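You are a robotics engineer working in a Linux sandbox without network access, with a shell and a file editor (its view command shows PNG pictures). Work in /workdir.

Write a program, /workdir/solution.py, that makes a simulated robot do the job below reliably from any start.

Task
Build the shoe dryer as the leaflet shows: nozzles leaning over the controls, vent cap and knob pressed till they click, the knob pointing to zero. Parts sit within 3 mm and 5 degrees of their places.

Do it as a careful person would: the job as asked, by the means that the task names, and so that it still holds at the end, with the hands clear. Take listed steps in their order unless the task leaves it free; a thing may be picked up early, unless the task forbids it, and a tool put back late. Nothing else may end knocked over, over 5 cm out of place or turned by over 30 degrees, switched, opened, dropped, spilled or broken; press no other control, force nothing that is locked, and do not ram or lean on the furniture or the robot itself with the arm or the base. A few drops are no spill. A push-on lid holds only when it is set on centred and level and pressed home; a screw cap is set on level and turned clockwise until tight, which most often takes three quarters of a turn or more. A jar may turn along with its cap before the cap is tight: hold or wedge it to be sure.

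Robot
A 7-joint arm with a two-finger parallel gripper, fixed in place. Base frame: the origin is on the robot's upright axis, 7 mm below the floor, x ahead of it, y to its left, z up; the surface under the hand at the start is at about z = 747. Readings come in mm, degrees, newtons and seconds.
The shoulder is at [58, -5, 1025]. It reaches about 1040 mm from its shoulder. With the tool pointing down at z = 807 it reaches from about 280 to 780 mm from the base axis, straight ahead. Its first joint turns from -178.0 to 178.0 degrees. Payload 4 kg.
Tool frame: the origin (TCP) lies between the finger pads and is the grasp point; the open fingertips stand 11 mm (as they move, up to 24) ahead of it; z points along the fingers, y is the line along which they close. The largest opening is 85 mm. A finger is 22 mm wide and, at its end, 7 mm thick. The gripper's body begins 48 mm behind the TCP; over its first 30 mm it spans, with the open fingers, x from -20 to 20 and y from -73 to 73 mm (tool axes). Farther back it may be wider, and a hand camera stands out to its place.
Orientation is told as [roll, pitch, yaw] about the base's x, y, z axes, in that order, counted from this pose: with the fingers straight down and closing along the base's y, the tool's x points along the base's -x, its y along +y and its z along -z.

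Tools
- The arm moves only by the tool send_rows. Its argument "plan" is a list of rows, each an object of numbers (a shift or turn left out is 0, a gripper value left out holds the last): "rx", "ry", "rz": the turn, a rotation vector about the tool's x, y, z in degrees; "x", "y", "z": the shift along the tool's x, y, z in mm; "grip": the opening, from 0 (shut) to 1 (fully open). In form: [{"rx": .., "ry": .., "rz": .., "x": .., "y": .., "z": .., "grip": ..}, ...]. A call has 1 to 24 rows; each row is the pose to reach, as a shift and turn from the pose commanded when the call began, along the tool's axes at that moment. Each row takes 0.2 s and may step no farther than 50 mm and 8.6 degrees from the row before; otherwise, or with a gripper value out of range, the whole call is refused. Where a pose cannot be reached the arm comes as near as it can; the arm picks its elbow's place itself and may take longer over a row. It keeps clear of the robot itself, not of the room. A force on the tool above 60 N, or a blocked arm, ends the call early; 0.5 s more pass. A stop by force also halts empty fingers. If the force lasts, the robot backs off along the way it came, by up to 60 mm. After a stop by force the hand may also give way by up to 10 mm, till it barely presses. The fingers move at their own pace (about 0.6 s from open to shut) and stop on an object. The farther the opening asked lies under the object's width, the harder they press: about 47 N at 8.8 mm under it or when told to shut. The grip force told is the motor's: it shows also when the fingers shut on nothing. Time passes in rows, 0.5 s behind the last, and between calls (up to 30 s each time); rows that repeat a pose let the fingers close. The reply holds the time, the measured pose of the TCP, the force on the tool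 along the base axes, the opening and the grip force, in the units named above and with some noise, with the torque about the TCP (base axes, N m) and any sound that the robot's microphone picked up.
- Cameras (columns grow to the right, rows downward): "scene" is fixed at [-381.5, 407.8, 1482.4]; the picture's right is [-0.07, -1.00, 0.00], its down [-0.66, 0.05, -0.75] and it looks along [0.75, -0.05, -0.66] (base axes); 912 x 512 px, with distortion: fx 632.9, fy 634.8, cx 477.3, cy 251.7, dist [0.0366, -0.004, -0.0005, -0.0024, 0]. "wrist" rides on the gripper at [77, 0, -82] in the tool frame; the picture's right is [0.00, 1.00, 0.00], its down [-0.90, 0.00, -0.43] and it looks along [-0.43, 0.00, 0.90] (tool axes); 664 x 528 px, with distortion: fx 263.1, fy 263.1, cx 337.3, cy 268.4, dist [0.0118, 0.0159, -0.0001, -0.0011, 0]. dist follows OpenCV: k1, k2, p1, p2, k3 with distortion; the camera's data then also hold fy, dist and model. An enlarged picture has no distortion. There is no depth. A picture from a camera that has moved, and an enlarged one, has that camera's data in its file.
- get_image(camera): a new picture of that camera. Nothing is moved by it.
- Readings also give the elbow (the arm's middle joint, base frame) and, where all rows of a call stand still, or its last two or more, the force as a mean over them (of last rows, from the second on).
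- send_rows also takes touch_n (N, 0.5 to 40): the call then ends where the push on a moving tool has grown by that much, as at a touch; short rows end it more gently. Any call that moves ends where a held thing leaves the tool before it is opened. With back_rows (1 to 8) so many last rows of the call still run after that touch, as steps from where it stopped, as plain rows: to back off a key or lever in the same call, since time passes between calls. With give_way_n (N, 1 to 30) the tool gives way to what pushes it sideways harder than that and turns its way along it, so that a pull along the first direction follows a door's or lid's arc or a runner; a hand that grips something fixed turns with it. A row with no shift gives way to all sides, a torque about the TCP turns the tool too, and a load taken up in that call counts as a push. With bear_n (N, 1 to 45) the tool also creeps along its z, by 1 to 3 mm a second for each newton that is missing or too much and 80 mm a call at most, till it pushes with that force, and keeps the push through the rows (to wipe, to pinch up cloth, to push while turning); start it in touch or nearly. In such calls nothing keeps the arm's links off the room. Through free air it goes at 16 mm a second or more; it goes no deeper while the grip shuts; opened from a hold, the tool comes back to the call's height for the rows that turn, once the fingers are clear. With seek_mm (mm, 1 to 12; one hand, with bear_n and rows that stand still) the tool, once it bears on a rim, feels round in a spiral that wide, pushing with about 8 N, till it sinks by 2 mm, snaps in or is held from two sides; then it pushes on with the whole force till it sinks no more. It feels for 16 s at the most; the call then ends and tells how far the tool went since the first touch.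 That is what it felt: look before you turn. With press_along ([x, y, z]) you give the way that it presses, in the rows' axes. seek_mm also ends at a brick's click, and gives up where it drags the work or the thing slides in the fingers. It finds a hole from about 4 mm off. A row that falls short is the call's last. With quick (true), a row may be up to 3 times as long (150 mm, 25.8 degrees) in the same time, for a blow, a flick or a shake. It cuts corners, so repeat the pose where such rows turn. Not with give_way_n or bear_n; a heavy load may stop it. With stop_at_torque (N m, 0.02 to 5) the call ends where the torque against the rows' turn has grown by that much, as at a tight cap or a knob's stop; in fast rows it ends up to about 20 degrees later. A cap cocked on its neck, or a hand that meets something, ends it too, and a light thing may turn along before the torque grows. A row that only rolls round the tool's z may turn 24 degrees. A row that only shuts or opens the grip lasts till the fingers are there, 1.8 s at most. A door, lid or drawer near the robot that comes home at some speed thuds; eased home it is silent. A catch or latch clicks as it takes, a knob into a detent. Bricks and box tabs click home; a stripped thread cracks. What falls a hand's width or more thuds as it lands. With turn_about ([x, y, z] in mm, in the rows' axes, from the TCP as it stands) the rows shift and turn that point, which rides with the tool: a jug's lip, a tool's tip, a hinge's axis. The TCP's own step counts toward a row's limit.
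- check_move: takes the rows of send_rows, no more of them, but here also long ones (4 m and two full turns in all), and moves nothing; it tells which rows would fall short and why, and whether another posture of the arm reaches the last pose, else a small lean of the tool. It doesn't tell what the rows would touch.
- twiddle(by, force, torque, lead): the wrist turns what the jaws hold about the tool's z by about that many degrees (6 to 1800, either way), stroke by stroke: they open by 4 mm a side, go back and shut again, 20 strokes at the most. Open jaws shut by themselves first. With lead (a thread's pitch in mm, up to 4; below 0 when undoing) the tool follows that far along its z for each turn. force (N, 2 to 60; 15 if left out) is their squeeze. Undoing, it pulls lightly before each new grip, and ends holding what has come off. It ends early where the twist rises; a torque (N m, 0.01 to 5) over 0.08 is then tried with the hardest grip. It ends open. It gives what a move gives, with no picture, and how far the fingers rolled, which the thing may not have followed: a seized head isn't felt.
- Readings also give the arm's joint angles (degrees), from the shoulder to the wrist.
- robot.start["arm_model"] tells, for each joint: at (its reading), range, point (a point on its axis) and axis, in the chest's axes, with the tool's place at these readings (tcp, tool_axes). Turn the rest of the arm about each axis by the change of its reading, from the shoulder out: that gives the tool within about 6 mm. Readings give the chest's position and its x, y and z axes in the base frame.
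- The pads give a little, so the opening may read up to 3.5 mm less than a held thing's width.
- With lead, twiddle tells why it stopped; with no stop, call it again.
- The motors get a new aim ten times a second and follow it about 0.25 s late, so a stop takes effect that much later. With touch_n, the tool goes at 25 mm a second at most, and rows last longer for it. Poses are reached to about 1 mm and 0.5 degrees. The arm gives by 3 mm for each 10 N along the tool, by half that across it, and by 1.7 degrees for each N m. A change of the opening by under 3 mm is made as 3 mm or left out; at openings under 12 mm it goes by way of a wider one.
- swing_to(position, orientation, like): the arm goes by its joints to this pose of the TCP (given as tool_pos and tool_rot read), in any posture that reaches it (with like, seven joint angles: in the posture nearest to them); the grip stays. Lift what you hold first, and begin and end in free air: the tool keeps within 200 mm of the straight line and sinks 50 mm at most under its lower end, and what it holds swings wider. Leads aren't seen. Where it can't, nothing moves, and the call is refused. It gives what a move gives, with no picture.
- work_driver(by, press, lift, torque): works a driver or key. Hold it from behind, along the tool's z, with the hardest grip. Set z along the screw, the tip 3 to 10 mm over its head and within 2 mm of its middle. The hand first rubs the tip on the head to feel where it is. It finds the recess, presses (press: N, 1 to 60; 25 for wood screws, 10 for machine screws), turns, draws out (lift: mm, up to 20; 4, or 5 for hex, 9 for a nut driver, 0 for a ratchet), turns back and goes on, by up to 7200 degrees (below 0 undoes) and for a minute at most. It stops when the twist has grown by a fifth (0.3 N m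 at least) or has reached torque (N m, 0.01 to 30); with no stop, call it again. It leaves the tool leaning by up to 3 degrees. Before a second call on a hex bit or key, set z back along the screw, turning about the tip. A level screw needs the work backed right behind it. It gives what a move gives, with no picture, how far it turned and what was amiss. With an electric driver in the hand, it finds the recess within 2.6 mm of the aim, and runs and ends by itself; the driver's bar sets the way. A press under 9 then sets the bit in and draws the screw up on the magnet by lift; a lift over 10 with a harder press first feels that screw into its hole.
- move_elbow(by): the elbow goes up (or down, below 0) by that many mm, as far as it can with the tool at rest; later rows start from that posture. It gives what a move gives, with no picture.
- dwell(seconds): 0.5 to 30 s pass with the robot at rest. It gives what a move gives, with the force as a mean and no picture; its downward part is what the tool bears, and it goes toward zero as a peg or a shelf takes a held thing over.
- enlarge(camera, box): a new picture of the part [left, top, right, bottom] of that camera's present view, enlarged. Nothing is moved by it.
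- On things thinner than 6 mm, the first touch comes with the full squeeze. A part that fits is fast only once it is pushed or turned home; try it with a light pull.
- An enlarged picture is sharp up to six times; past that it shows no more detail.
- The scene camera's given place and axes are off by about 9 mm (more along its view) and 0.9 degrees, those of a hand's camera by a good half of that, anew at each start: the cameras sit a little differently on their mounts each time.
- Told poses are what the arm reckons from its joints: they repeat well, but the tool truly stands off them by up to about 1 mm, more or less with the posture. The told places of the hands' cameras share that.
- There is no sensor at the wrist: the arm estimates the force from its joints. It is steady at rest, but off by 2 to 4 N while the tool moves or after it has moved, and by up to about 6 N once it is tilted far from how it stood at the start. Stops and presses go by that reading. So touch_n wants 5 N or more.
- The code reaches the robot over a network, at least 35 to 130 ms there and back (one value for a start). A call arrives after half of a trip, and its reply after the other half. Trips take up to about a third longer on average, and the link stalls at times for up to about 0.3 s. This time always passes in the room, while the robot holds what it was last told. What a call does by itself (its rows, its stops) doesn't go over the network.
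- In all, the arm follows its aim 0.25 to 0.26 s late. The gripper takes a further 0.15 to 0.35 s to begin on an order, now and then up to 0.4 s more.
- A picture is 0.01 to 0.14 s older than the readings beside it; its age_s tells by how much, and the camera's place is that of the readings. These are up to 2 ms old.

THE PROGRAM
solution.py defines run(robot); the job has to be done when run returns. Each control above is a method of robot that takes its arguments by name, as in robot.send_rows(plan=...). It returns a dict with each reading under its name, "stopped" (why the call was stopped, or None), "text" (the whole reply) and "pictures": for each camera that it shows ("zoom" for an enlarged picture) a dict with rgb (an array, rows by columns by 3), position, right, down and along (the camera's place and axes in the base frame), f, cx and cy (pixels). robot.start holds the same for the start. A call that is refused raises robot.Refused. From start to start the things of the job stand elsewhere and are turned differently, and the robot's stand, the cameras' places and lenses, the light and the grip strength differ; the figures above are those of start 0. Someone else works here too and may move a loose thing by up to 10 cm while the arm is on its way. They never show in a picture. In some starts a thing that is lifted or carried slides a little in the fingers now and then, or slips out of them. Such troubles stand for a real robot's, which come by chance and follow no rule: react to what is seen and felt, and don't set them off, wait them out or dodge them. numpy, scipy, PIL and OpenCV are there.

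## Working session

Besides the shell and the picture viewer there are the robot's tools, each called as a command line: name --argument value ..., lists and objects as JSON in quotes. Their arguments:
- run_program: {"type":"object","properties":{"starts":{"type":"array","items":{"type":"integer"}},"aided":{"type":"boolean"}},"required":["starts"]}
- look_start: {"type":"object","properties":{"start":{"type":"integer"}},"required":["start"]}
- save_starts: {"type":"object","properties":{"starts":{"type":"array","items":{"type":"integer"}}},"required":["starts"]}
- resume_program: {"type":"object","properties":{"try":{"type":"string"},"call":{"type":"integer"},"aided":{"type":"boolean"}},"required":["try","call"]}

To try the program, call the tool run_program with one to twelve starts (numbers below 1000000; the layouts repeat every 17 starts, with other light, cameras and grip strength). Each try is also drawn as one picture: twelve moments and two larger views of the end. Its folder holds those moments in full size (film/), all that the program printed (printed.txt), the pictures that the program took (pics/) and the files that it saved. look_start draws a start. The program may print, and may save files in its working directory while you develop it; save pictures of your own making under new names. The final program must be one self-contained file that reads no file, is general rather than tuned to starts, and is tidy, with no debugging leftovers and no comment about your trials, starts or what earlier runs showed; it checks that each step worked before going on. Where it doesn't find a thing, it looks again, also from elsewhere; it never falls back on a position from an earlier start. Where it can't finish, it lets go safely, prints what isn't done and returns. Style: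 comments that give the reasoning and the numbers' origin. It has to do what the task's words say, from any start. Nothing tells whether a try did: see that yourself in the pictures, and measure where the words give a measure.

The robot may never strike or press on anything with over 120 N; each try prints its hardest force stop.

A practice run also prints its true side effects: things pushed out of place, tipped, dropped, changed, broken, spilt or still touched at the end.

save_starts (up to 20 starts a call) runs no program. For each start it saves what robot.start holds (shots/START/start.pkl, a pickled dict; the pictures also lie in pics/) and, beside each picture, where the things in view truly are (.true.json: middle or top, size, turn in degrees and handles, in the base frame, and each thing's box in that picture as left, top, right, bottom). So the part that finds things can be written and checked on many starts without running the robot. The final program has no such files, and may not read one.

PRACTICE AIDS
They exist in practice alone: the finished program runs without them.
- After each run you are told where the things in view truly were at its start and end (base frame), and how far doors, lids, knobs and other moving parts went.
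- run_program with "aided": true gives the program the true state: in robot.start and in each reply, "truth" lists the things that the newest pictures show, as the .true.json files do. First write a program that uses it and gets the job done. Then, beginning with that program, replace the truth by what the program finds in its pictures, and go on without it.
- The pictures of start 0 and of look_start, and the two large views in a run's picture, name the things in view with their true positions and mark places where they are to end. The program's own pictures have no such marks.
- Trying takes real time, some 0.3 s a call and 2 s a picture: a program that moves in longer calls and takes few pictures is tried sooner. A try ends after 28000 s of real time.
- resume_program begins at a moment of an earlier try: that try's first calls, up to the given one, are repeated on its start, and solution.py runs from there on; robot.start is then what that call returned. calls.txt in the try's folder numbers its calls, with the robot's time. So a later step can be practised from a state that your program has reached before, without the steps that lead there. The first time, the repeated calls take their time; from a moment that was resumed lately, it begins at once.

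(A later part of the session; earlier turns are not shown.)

run_program --starts '[204002,255003,306007,357008,408011,459016,510001,561010,612004,663013,714015,765000]'

```text
start 204002: the program ran to its end; ended at 504 s after 272 calls; force stops 0; side effects: none; picture: runs/018_start204002/film.png
truly, at the start (base frame, mm): dryer base middle [421.0, 431.0, 775.0], turned -48.0 degrees; drip collar middle [264.0, 820.0, 738.0], turned -120.0 degrees; air duct middle [202.0, 460.0, 784.0], turned -57.0 degrees; nozzle middle [312.0, 592.0, 767.0], turned 27.0 degrees; drip collar middle [670.0, 120.0, 738.0], turned -98.0 degrees; air duct middle [545.0, 183.0, 784.0], turned 47.0 degrees; nozzle middle [618.0, 364.0, 767.0], turned 149.0 degrees; duct bridge middle [330.0, 342.0, 747.0], turned -46.0 degrees; air filter middle [222.0, 645.0, 759.0], turned -49.0 degrees; cedar puck middle [615.0, 247.0, 742.0], turned -134.0 degrees; vent cap middle [429.0, 188.0, 740.0], turned -151.0 degrees; timer knob middle [486.0, 599.0, 740.0], turned 108.0 degrees
truly, at the end (base frame, mm): dryer base middle [421.0, 431.0, 775.0], turned -48.0 degrees; drip collar middle [398.0, 504.0, 790.0], turned -48.0 degrees; air duct middle [399.0, 505.0, 850.0], turned -48.0 degrees; nozzle middle [392.0, 498.0, 916.0], turned -47.0 degrees; drip collar middle [492.0, 401.0, 790.0], turned -48.0 degrees; air duct middle [492.0, 400.0, 850.0], turned 132.0 degrees; nozzle middle [485.0, 394.0, 916.0], turned -48.0 degrees; duct bridge middle [446.0, 453.0, 876.0], turned -48.0 degrees; air filter middle [335.0, 459.0, 777.0], turned -48.0 degrees; vent cap middle [392.0, 404.0, 792.0], turned -119.0 degrees; timer knob middle [442.0, 342.0, 793.0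], turned -48.0 degrees
The shoe dryer is built.

start 255003: the program ran to its end; ended at 508 s after 281 calls; force stops 0; side effects: none; picture: runs/018_start255003/film.png
truly, at the start (base frame, mm): dryer base middle [340.0, 432.0, 780.0], turned -34.0 degrees; drip collar middle [165.0, 527.0, 743.0], turned 68.0 degrees; air duct middle [57.0, 409.0, 788.0], turned 4.0 degrees; nozzle middle [1.0, 503.0, 772.0], turned -44.0 degrees; drip collar middle [476.0, 211.0, 743.0], turned -43.0 degrees; air duct middle [546.0, 350.0, 788.0], turned 138.0 degrees; nozzle middle [548.0, 134.0, 772.0], turned 146.0 degrees; duct bridge middle [214.0, 345.0, 752.0], turned -27.0 degrees; air filter middle [55.0, 620.0, 764.0], turned -33.0 degrees; cedar puck middle [631.0, 315.0, 747.0], turned 72.0 degrees; vent cap middle [434.0, 550.0, 744.0], turned 101.0 degrees; timer knob middle [202.0, 759.0, 745.0], turned 119.0 degrees
truly, at the end (base frame, mm): dryer base middle [340.0, 432.0, 780.0], turned -34.0 degrees; drip collar middle [300.0, 498.0, 795.0], turned -34.0 degrees; air duct middle [300.0, 498.0, 854.0], turned -34.0 degrees; nozzle middle [295.0, 490.0, 921.0], turned -34.0 degrees; drip collar middle [417.0, 420.0, 795.0], turned -34.0 degrees; air duct middle [417.0, 420.0, 854.0], turned 147.0 degrees; nozzle middle [411.0, 412.0, 921.0], turned -34.0 degrees; duct bridge middle [359.0, 459.0, 881.0], turned -34.0 degrees; air filter middle [250.0, 437.0, 782.0], turned -34.0 degrees; vent cap middle [318.0, 399.0, 797.0], turned 95.0 degrees; timer knob middle [382.0, 351.0, 798.0], turned -34.0 degrees
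The shoe dryer is built.

start 306007: the program ran to its end; ended at 543 s after 283 calls; force stops 0; side effects: none; picture: runs/018_start306007/film.png
truly, at the start (base frame, mm): dryer base middle [509.0, 368.0, 789.0], turned 63.0 degrees; drip collar middle [323.0, 549.0, 752.0], turned -142.0 degrees; air duct middle [194.0, 415.0, 797.0], turned -45.0 degrees; nozzle middle [308.0, 663.0, 781.0], turned 55.0 degrees; drip collar middle [584.0, 181.0, 752.0], turned -41.0 degrees; air duct middle [315.0, 371.0, 797.0], turned -175.0 degrees; nozzle middle [644.0, 286.0, 781.0], turned -80.0 degrees; duct bridge middle [338.0, 248.0, 761.0], turned -32.0 degrees; air filter middle [120.0, 577.0, 773.0], turned -31.0 degrees; cedar puck middle [724.0, 113.0, 756.0], turned -173.0 degrees; vent cap middle [729.0, 333.0, 753.0], turned 47.0 degrees; timer knob middle [44.0, 507.0, 754.0], turned -45.0 degrees
truly, at the end (base frame, mm): dryer base middle [509.0, 368.0, 789.0], turned 63.0 degrees; drip collar middle [513.0, 446.0, 804.0], turned -117.0 degrees; air duct middle [512.0, 446.0, 863.0], turned -117.0 degrees; nozzle middle [521.0, 441.0, 930.0], turned 63.0 degrees; drip collar middle [448.0, 321.0, 804.0], turned 62.0 degrees; air duct middle [448.0, 321.0, 863.0], turned -118.0 degrees; nozzle middle [457.0, 317.0, 930.0], turned 62.0 degrees; duct bridge middle [480.0, 384.0, 890.0], turned 63.0 degrees; air filter middle [514.0, 278.0, 791.0], turned -117.0 degrees; vent cap middle [544.0, 350.0, 805.0], turned 61.0 degrees; timer knob middle [585.0, 419.0, 807.0], turned 63.0 degrees
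The shoe dryer is built.

start 357008: the program ran to its end; ended at 515 s after 274 calls; force stops 0; side effects: none; picture: runs/018_start357008/film.png
truly, at the start (base frame, mm): dryer base middle [410.0, 464.0, 786.0], turned -38.0 degrees; drip collar middle [206.0, 565.0, 749.0], turned 133.0 degrees; air duct middle [255.0, 694.0, 795.0], turned -117.0 degrees; nozzle middle [22.0, 521.0, 778.0], turned -135.0 degrees; drip collar middle [576.0, 353.0, 749.0], turned -177.0 degrees; air duct middle [656.0, 325.0, 795.0], turned 25.0 degrees; nozzle middle [598.0, 208.0, 778.0], turned 156.0 degrees; duct bridge middle [318.0, 343.0, 758.0], turned -32.0 degrees; air filter middle [124.0, 636.0, 770.0], turned -32.0 degrees; cedar puck middle [619.0, 426.0, 753.0], turned 151.0 degrees; vent cap middle [677.0, 158.0, 751.0], turned 72.0 degrees; timer knob middle [44.0, 649.0, 751.0], turned -37.0 degrees
truly, at the end (base frame, mm): dryer base middle [410.0, 464.0, 786.0], turned -38.0 degrees; drip collar middle [374.0, 532.0, 801.0], turned 142.0 degrees; air duct middle [374.0, 532.0, 861.0], turned -38.0 degrees; nozzle middle [368.0, 525.0, 927.0], turned -37.0 degrees; drip collar middle [485.0, 447.0, 801.0], turned 142.0 degrees; air duct middle [485.0, 447.0, 861.0], turned -38.0 degrees; nozzle middle [479.0, 440.0, 927.0], turned -37.0 degrees; duct bridge middle [429.0, 489.0, 887.0], turned 142.0 degrees; air filter middle [320.0, 475.0, 788.0], turned -37.0 degrees; vent cap middle [385.0, 432.0, 803.0], turned -178.0 degrees; timer knob middle [446.0, 380.0, 804.0], turned -38.0 degrees
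The shoe dryer is built.

start 408011: the program ran to its end; ended at 531 s after 273 calls; force stops 0; side effects: none; picture: runs/018_start408011/film.png
truly, at the start (base frame, mm): dryer base middle [430.0, 467.0, 788.0], turned -128.0 degrees; drip collar middle [177.0, 566.0, 751.0], turned -154.0 degrees; air duct middle [307.0, 613.0, 797.0], turned -64.0 degrees; nozzle middle [54.0, 741.0, 780.0], turned -11.0 degrees; drip collar middle [555.0, 345.0, 751.0], turned -133.0 degrees; air duct middle [758.0, 348.0, 797.0], turned -151.0 degrees; nozzle middle [562.0, 138.0, 780.0], turned 172.0 degrees; duct bridge middle [378.0, 259.0, 755.0], turned -41.0 degrees; air filter middle [94.0, 614.0, 772.0], turned -33.0 degrees; cedar puck middle [555.0, 257.0, 755.0], turned -78.0 degrees; vent cap middle [642.0, 343.0, 753.0], turned 85.0 degrees; timer knob middle [-16.0, 656.0, 753.0], turned 157.0 degrees
truly, at the end (base frame, mm): dryer base middle [430.0, 467.0, 788.0], turned -128.0 degrees; drip collar middle [499.0, 503.0, 803.0], turned -128.0 degrees; air duct middle [499.0, 503.0, 863.0], turned -128.0 degrees; nozzle middle [492.0, 509.0, 929.0], turned -128.0 degrees; drip collar middle [413.0, 392.0, 803.0], turned -128.0 degrees; air duct middle [413.0, 392.0, 863.0], turned -128.0 degrees; nozzle middle [405.0, 398.0, 929.0], turned -128.0 degrees; duct bridge middle [456.0, 447.0, 889.0], turned 52.0 degrees; air filter middle [442.0, 557.0, 791.0], turned -128.0 degrees; vent cap middle [399.0, 491.0, 805.0], turned 163.0 degrees; timer knob middle [347.0, 431.0, 806.0], turned -129.0 degrees
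The shoe dryer is built.

start 459016: the program ran to its end; ended at 580 s after 308 calls; force stops 0; side effects: none; picture: runs/018_start459016/film.png
truly, at the start (base frame, mm): dryer base middle [365.0, 398.0, 777.0], turned -33.0 degrees; drip collar middle [133.0, 483.0, 740.0], turned 80.0 degrees; air duct middle [198.0, 618.0, 786.0], turned 45.0 degrees; nozzle middle [86.0, 719.0, 769.0], turned -79.0 degrees; drip collar middle [643.0, 394.0, 740.0], turned 73.0 degrees; air duct middle [546.0, 153.0, 786.0], turned -88.0 degrees; nozzle middle [711.0, 176.0, 769.0], turned 180.0 degrees; duct bridge middle [303.0, 266.0, 749.0], turned -38.0 degrees; air filter middle [121.0, 593.0, 761.0], turned -36.0 degrees; cedar puck middle [626.0, 216.0, 744.0], turned -108.0 degrees; vent cap middle [478.0, 204.0, 742.0], turned -54.0 degrees; timer knob middle [-27.0, 557.0, 742.0], turned 90.0 degrees
truly, at the end (base frame, mm): dryer base middle [365.0, 398.0, 777.0], turned -33.0 degrees; drip collar middle [324.0, 464.0, 792.0], turned 147.0 degrees; air duct middle [323.0, 464.0, 851.0], turned -33.0 degrees; nozzle middle [319.0, 456.0, 918.0], turned -33.0 degrees; drip collar middle [441.0, 387.0, 792.0], turned 147.0 degrees; air duct middle [441.0, 387.0, 851.0], turned -33.0 degrees; nozzle middle [436.0, 379.0, 918.0], turned -33.0 degrees; duct bridge middle [382.0, 426.0, 878.0], turned -33.0 degrees; air filter middle [274.0, 402.0, 779.0], turned -33.0 degrees; vent cap middle [343.0, 365.0, 794.0], turned -16.0 degrees; timer knob middle [408.0, 317.0, 795.0], turned -33.0 degrees
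Trying again: the timer knob is no longer where it was.
The shoe dryer is built.

start 510001: the program ran to its end; ended at 562 s after 305 calls; force stops 0; side effects: none; picture: runs/018_start510001/film.png
truly, at the start (base frame, mm): dryer base middle [668.0, 238.0, 791.0], turned 32.0 degrees; drip collar middle [614.0, 474.0, 754.0], turned -49.0 degrees; air duct middle [322.0, 499.0, 799.0], turned -138.0 degrees; nozzle middle [322.0, 391.0, 783.0], turned -15.0 degrees; drip collar middle [740.0, -189.0, 754.0], turned 161.0 degrees; air duct middle [866.0, 177.0, 799.0], turned -27.0 degrees; nozzle middle [672.0, 31.0, 783.0], turned 180.0 degrees; duct bridge middle [449.0, 253.0, 758.0], turned -56.0 degrees; air filter middle [445.0, 516.0, 775.0], turned -57.0 degrees; cedar puck middle [564.0, 75.0, 758.0], turned -124.0 degrees; vent cap middle [831.0, -28.0, 755.0], turned -103.0 degrees; timer knob middle [519.0, 414.0, 756.0], turned -179.0 degrees
truly, at the end (base frame, mm): dryer base middle [668.0, 238.0, 791.0], turned 32.0 degrees; drip collar middle [592.0, 228.0, 806.0], turned -148.0 degrees; air duct middle [592.0, 228.0, 865.0], turned -148.0 degrees; nozzle middle [716.0, 294.0, 931.0], turned 31.0 degrees; drip collar middle [712.0, 302.0, 806.0], turned -148.0 degrees; air duct middle [711.0, 302.0, 865.0], turned 32.0 degrees; nozzle middle [597.0, 220.0, 931.0], turned 32.0 degrees; duct bridge middle [652.0, 265.0, 891.0], turned -148.0 degrees; air filter middle [626.0, 157.0, 793.0], turned -148.0 degrees; vent cap middle [690.0, 204.0, 807.0], turned -21.0 degrees; timer knob middle [760.0, 243.0, 808.0], turned 32.0 degrees
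The shoe dryer is built.

start 561010: the program ran to its end; ended at 580 s after 300 calls; force stops 0; side effects: none; picture: runs/018_start561010/film.png
truly, at the start (base frame, mm): dryer base middle [476.0, 458.0, 793.0], turned -130.0 degrees; drip collar middle [375.0, 653.0, 756.0], turned -99.0 degrees; air duct middle [197.0, 529.0, 801.0], turned -165.0 degrees; nozzle middle [129.0, 609.0, 785.0], turned -145.0 degrees; drip collar middle [598.0, 285.0, 756.0], turned -109.0 degrees; air duct middle [489.0, 135.0, 801.0], turned -108.0 degrees; nozzle middle [571.0, 11.0, 785.0], turned 86.0 degrees; duct bridge middle [347.0, 228.0, 760.0], turned -50.0 degrees; air filter middle [266.0, 624.0, 777.0], turned -51.0 degrees; cedar puck middle [786.0, 240.0, 760.0], turned -152.0 degrees; vent cap middle [659.0, 85.0, 757.0], turned 39.0 degrees; timer knob middle [160.0, 670.0, 758.0], turned 87.0 degrees
truly, at the end (base frame, mm): dryer base middle [476.0, 458.0, 793.0], turned -130.0 degrees; drip collar middle [546.0, 491.0, 808.0], turned -130.0 degrees; air duct middle [455.0, 384.0, 867.0], turned -131.0 degrees; nozzle middle [448.0, 390.0, 934.0], turned -131.0 degrees; drip collar middle [456.0, 384.0, 808.0], turned -130.0 degrees; air duct middle [546.0, 490.0, 867.0], turned -131.0 degrees; nozzle middle [539.0, 497.0, 934.0], turned -130.0 degrees; duct bridge middle [501.0, 438.0, 894.0], turned 50.0 degrees; air filter middle [492.0, 547.0, 795.0], turned -131.0 degrees; vent cap middle [446.0, 484.0, 810.0], turned 87.0 degrees; timer knob middle [391.0, 426.0, 811.0], turned -130.0 degrees
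Trying again: the duct bridge is no longer where it was.
The shoe dryer is built.

start 612004: the program ran to its end; ended at 560 s after 293 calls; force stops 0; side effects: none; picture: runs/018_start612004/film.png
truly, at the start (base frame, mm): dryer base middle [597.0, 34.0, 776.0], turned 98.0 degrees; drip collar middle [602.0, 312.0, 739.0], turned 178.0 degrees; air duct middle [577.0, 386.0, 785.0], turned 158.0 degrees; nozzle middle [424.0, 503.0, 768.0], turned -176.0 degrees; drip collar middle [435.0, -174.0, 739.0], turned 106.0 degrees; air duct middle [706.0, -398.0, 785.0], turned -95.0 degrees; nozzle middle [653.0, -208.0, 768.0], turned -120.0 degrees; duct bridge middle [392.0, 123.0, 743.0], turned -71.0 degrees; air filter middle [509.0, 363.0, 760.0], turned -80.0 degrees; cedar puck middle [724.0, 56.0, 743.0], turned -3.0 degrees; vent cap middle [743.0, -110.0, 741.0], turned -167.0 degrees; timer knob middle [354.0, 316.0, 741.0], turned -103.0 degrees
truly, at the end (base frame, mm): dryer base middle [597.0, 34.0, 776.0], turned 98.0 degrees; drip collar middle [557.0, 100.0, 791.0], turned 98.0 degrees; air duct middle [556.0, 99.0, 850.0], turned 98.0 degrees; nozzle middle [566.0, 100.0, 917.0], turned 98.0 degrees; drip collar middle [575.0, -39.0, 791.0], turned 97.0 degrees; air duct middle [575.0, -40.0, 850.0], turned -82.0 degrees; nozzle middle [584.0, -38.0, 917.0], turned 98.0 degrees; duct bridge middle [566.0, 30.0, 877.0], turned 98.0 degrees; air filter middle [653.0, -37.0, 778.0], turned 98.0 degrees; vent cap middle [637.0, 40.0, 793.0], turned -159.0 degrees; timer knob middle [630.0, 119.0, 794.0], turned 99.0 degrees
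The shoe dryer is built.

start 663013: the program ran to its end; ended at 581 s after 315 calls; force stops 0; side effects: none; picture: runs/018_start663013/film.png
truly, at the start (base frame, mm): dryer base middle [476.0, 205.0, 778.0], turned -74.0 degrees; drip collar middle [595.0, 346.0, 741.0], turned -81.0 degrees; air duct middle [445.0, 438.0, 787.0], turned -53.0 degrees; nozzle middle [592.0, 564.0, 770.0], turned 73.0 degrees; drip collar middle [645.0, 59.0, 741.0], turned -169.0 degrees; air duct middle [385.0, -64.0, 787.0], turned -11.0 degrees; nozzle middle [536.0, -55.0, 770.0], turned -74.0 degrees; duct bridge middle [279.0, 148.0, 746.0], turned -79.0 degrees; air filter middle [397.0, 532.0, 762.0], turned -80.0 degrees; cedar puck middle [643.0, -165.0, 745.0], turned -109.0 degrees; vent cap middle [358.0, 88.0, 743.0], turned 105.0 degrees; timer knob middle [455.0, 640.0, 743.0], turned -23.0 degrees
truly, at the end (base frame, mm): dryer base middle [476.0, 205.0, 778.0], turned -74.0 degrees; drip collar middle [488.0, 281.0, 793.0], turned -74.0 degrees; air duct middle [488.0, 281.0, 852.0], turned -74.0 degrees; nozzle middle [479.0, 278.0, 919.0], turned -74.0 degrees; drip collar middle [526.0, 146.0, 793.0], turned -74.0 degrees; air duct middle [526.0, 146.0, 852.0], turned -74.0 degrees; nozzle middle [517.0, 144.0, 919.0], turned -74.0 degrees; duct bridge middle [508.0, 214.0, 879.0], turned 106.0 degrees; air filter middle [411.0, 268.0, 780.0], turned -75.0 degrees; vent cap middle [438.0, 194.0, 795.0], turned 80.0 degrees; timer knob middle [455.0, 116.0, 796.0], turned -75.0 degrees
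The shoe dryer is built.

start 714015: the program ran to its end; ended at 499 s after 276 calls; force stops 0; side effects: none; picture: runs/018_start714015/film.png
truly, at the start (base frame, mm): dryer base middle [331.0, 507.0, 783.0], turned -125.0 degrees; drip collar middle [494.0, 318.0, 746.0], turned -117.0 degrees; air duct middle [210.0, 680.0, 791.0], turned -69.0 degrees; nozzle middle [9.0, 484.0, 775.0], turned -148.0 degrees; drip collar middle [510.0, 105.0, 746.0], turned -164.0 degrees; air duct middle [487.0, 460.0, 791.0], turned 42.0 degrees; nozzle middle [672.0, 162.0, 775.0], turned 78.0 degrees; duct bridge middle [261.0, 323.0, 754.0], turned -42.0 degrees; air filter middle [157.0, 618.0, 767.0], turned -44.0 degrees; cedar puck middle [530.0, 396.0, 750.0], turned 130.0 degrees; vent cap middle [568.0, 267.0, 747.0], turned -79.0 degrees; timer knob middle [97.0, 501.0, 748.0], turned 166.0 degrees
truly, at the end (base frame, mm): dryer base middle [331.0, 507.0, 783.0], turned -125.0 degrees; drip collar middle [318.0, 432.0, 798.0], turned -125.0 degrees; air duct middle [317.0, 432.0, 857.0], turned -125.0 degrees; nozzle middle [309.0, 437.0, 923.0], turned -125.0 degrees; drip collar middle [398.0, 547.0, 798.0], turned -125.0 degrees; air duct middle [398.0, 547.0, 857.0], turned 55.0 degrees; nozzle middle [390.0, 552.0, 923.0], turned -125.0 degrees; duct bridge middle [357.0, 489.0, 883.0], turned -125.0 degrees; air filter middle [339.0, 598.0, 785.0], turned -125.0 degrees; vent cap middle [298.0, 530.0, 799.0], turned 14.0 degrees; timer knob middle [249.0, 467.0, 800.0], turned -125.0 degrees
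The shoe dryer is built.

start 765000: the program ran to its end; ended at 719 s after 341 calls; force stops 0; side effects: none; picture: runs/018_start765000/film.png
truly, at the start (base frame, mm): dryer base middle [430.0, 354.0, 790.0], turned -59.0 degrees; drip collar middle [231.0, 406.0, 753.0], turned 169.0 degrees; air duct middle [235.0, 613.0, 798.0], turned -160.0 degrees; nozzle middle [75.0, 610.0, 782.0], turned -35.0 degrees; drip collar middle [590.0, 391.0, 753.0], turned 97.0 degrees; air duct middle [665.0, 286.0, 798.0], turned 66.0 degrees; nozzle middle [603.0, 29.0, 782.0], turned -98.0 degrees; duct bridge middle [341.0, 215.0, 759.0], turned -56.0 degrees; air filter middle [268.0, 641.0, 774.0], turned -56.0 degrees; cedar puck middle [694.0, 122.0, 757.0], turned -15.0 degrees; vent cap middle [603.0, 219.0, 754.0], turned -139.0 degrees; timer knob middle [454.0, 618.0, 755.0], turned -88.0 degrees
truly, at the end (base frame, mm): dryer base middle [430.0, 354.0, 790.0], turned -59.0 degrees; drip collar middle [421.0, 430.0, 805.0], turned 121.0 degrees; air duct middle [421.0, 431.0, 864.0], turned 121.0 degrees; nozzle middle [485.0, 305.0, 931.0], turned -59.0 degrees; drip collar middle [493.0, 311.0, 805.0], turned 121.0 degrees; air duct middle [493.0, 310.0, 864.0], turned 121.0 degrees; nozzle middle [413.0, 425.0, 931.0], turned -58.0 degrees; duct bridge middle [457.0, 370.0, 891.0], turned 121.0 degrees; air filter middle [350.0, 397.0, 792.0], turned 121.0 degrees; vent cap middle [395.0, 334.0, 807.0], turned -83.0 degrees; timer knob middle [433.0, 263.0, 808.0], turned -60.0 degrees
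Trying again: the air filter is no longer where it was.
Trying again: the drip collar does not seem to sit right.
Trying again: the duct bridge does not seem to sit right.
Trying again: the base had to be found anew.
The shoe dryer is built.
```

```bash
cd /workdir && wc -l solution.py && python3 -m py_compile solution.py && echo ok && ls runs | grep 018 && ls runs/018_start765000 && for d in runs/018_*; do echo "== $d"; cat $d/printed.txt; done; grep -nE "open\(|imwrite|np\.save|pickle|truth" solution.py
```

```text
1826 solution.py
ok
018_start204002
018_start255003
018_start306007
018_start357008
018_start408011
018_start459016
018_start510001
018_start561010
018_start612004
018_start663013
018_start714015
018_start765000
calls.txt
film
film.png
pics
printed.txt
solution.py
== runs/018_start204002
The shoe dryer is built.
== runs/018_start255003
The shoe dryer is built.
== runs/018_start306007
The shoe dryer is built.
== runs/018_start357008
The shoe dryer is built.
== runs/018_start408011
The shoe dryer is built.
== runs/018_start459016
Trying again: the timer knob is no longer where it was.
The shoe dryer is built.
== runs/018_start510001
The shoe dryer is built.
== runs/018_start561010
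Trying again: the duct bridge is no longer where it was.
The shoe dryer is built.
== runs/018_start612004
The shoe dryer is built.
== runs/018_start663013
The shoe dryer is built.
== runs/018_start714015
The shoe dryer is built.
== runs/018_start765000
Trying again: the air filter is no longer where it was.
Trying again: the drip collar does not seem to sit right.
Trying again: the duct bridge does not seem to sit right.
Trying again: the base had to be found anew.
The shoe dryer is built.
```

View /workdir/runs/018_start765000/film.png

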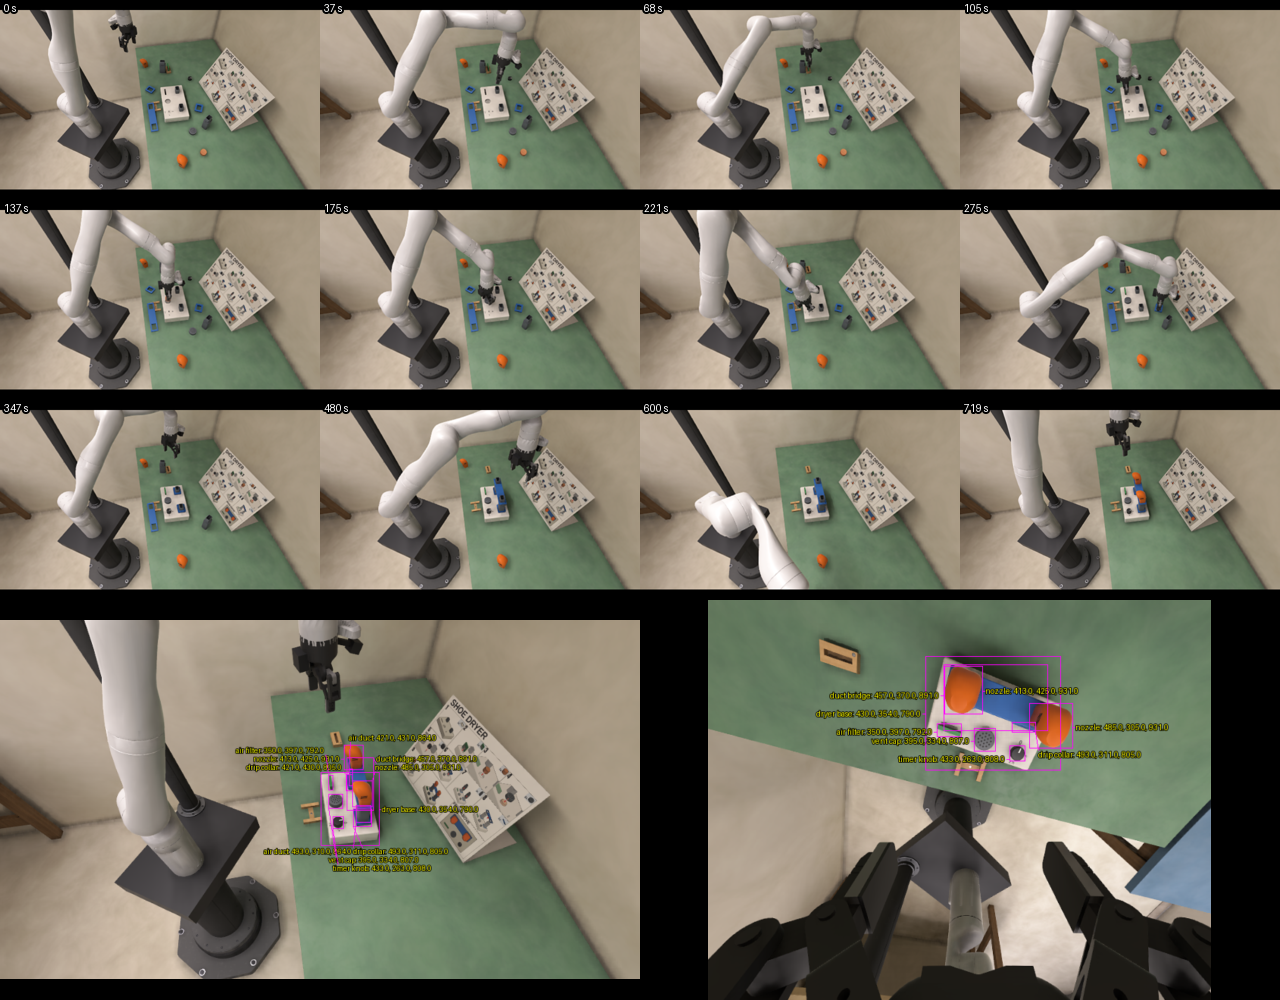

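```bash
cd /workdir && for d in runs/018_*; do cmp solution.py $d/solution.py && echo same; done | sort | uniq -c
```

```text
     12 same
```

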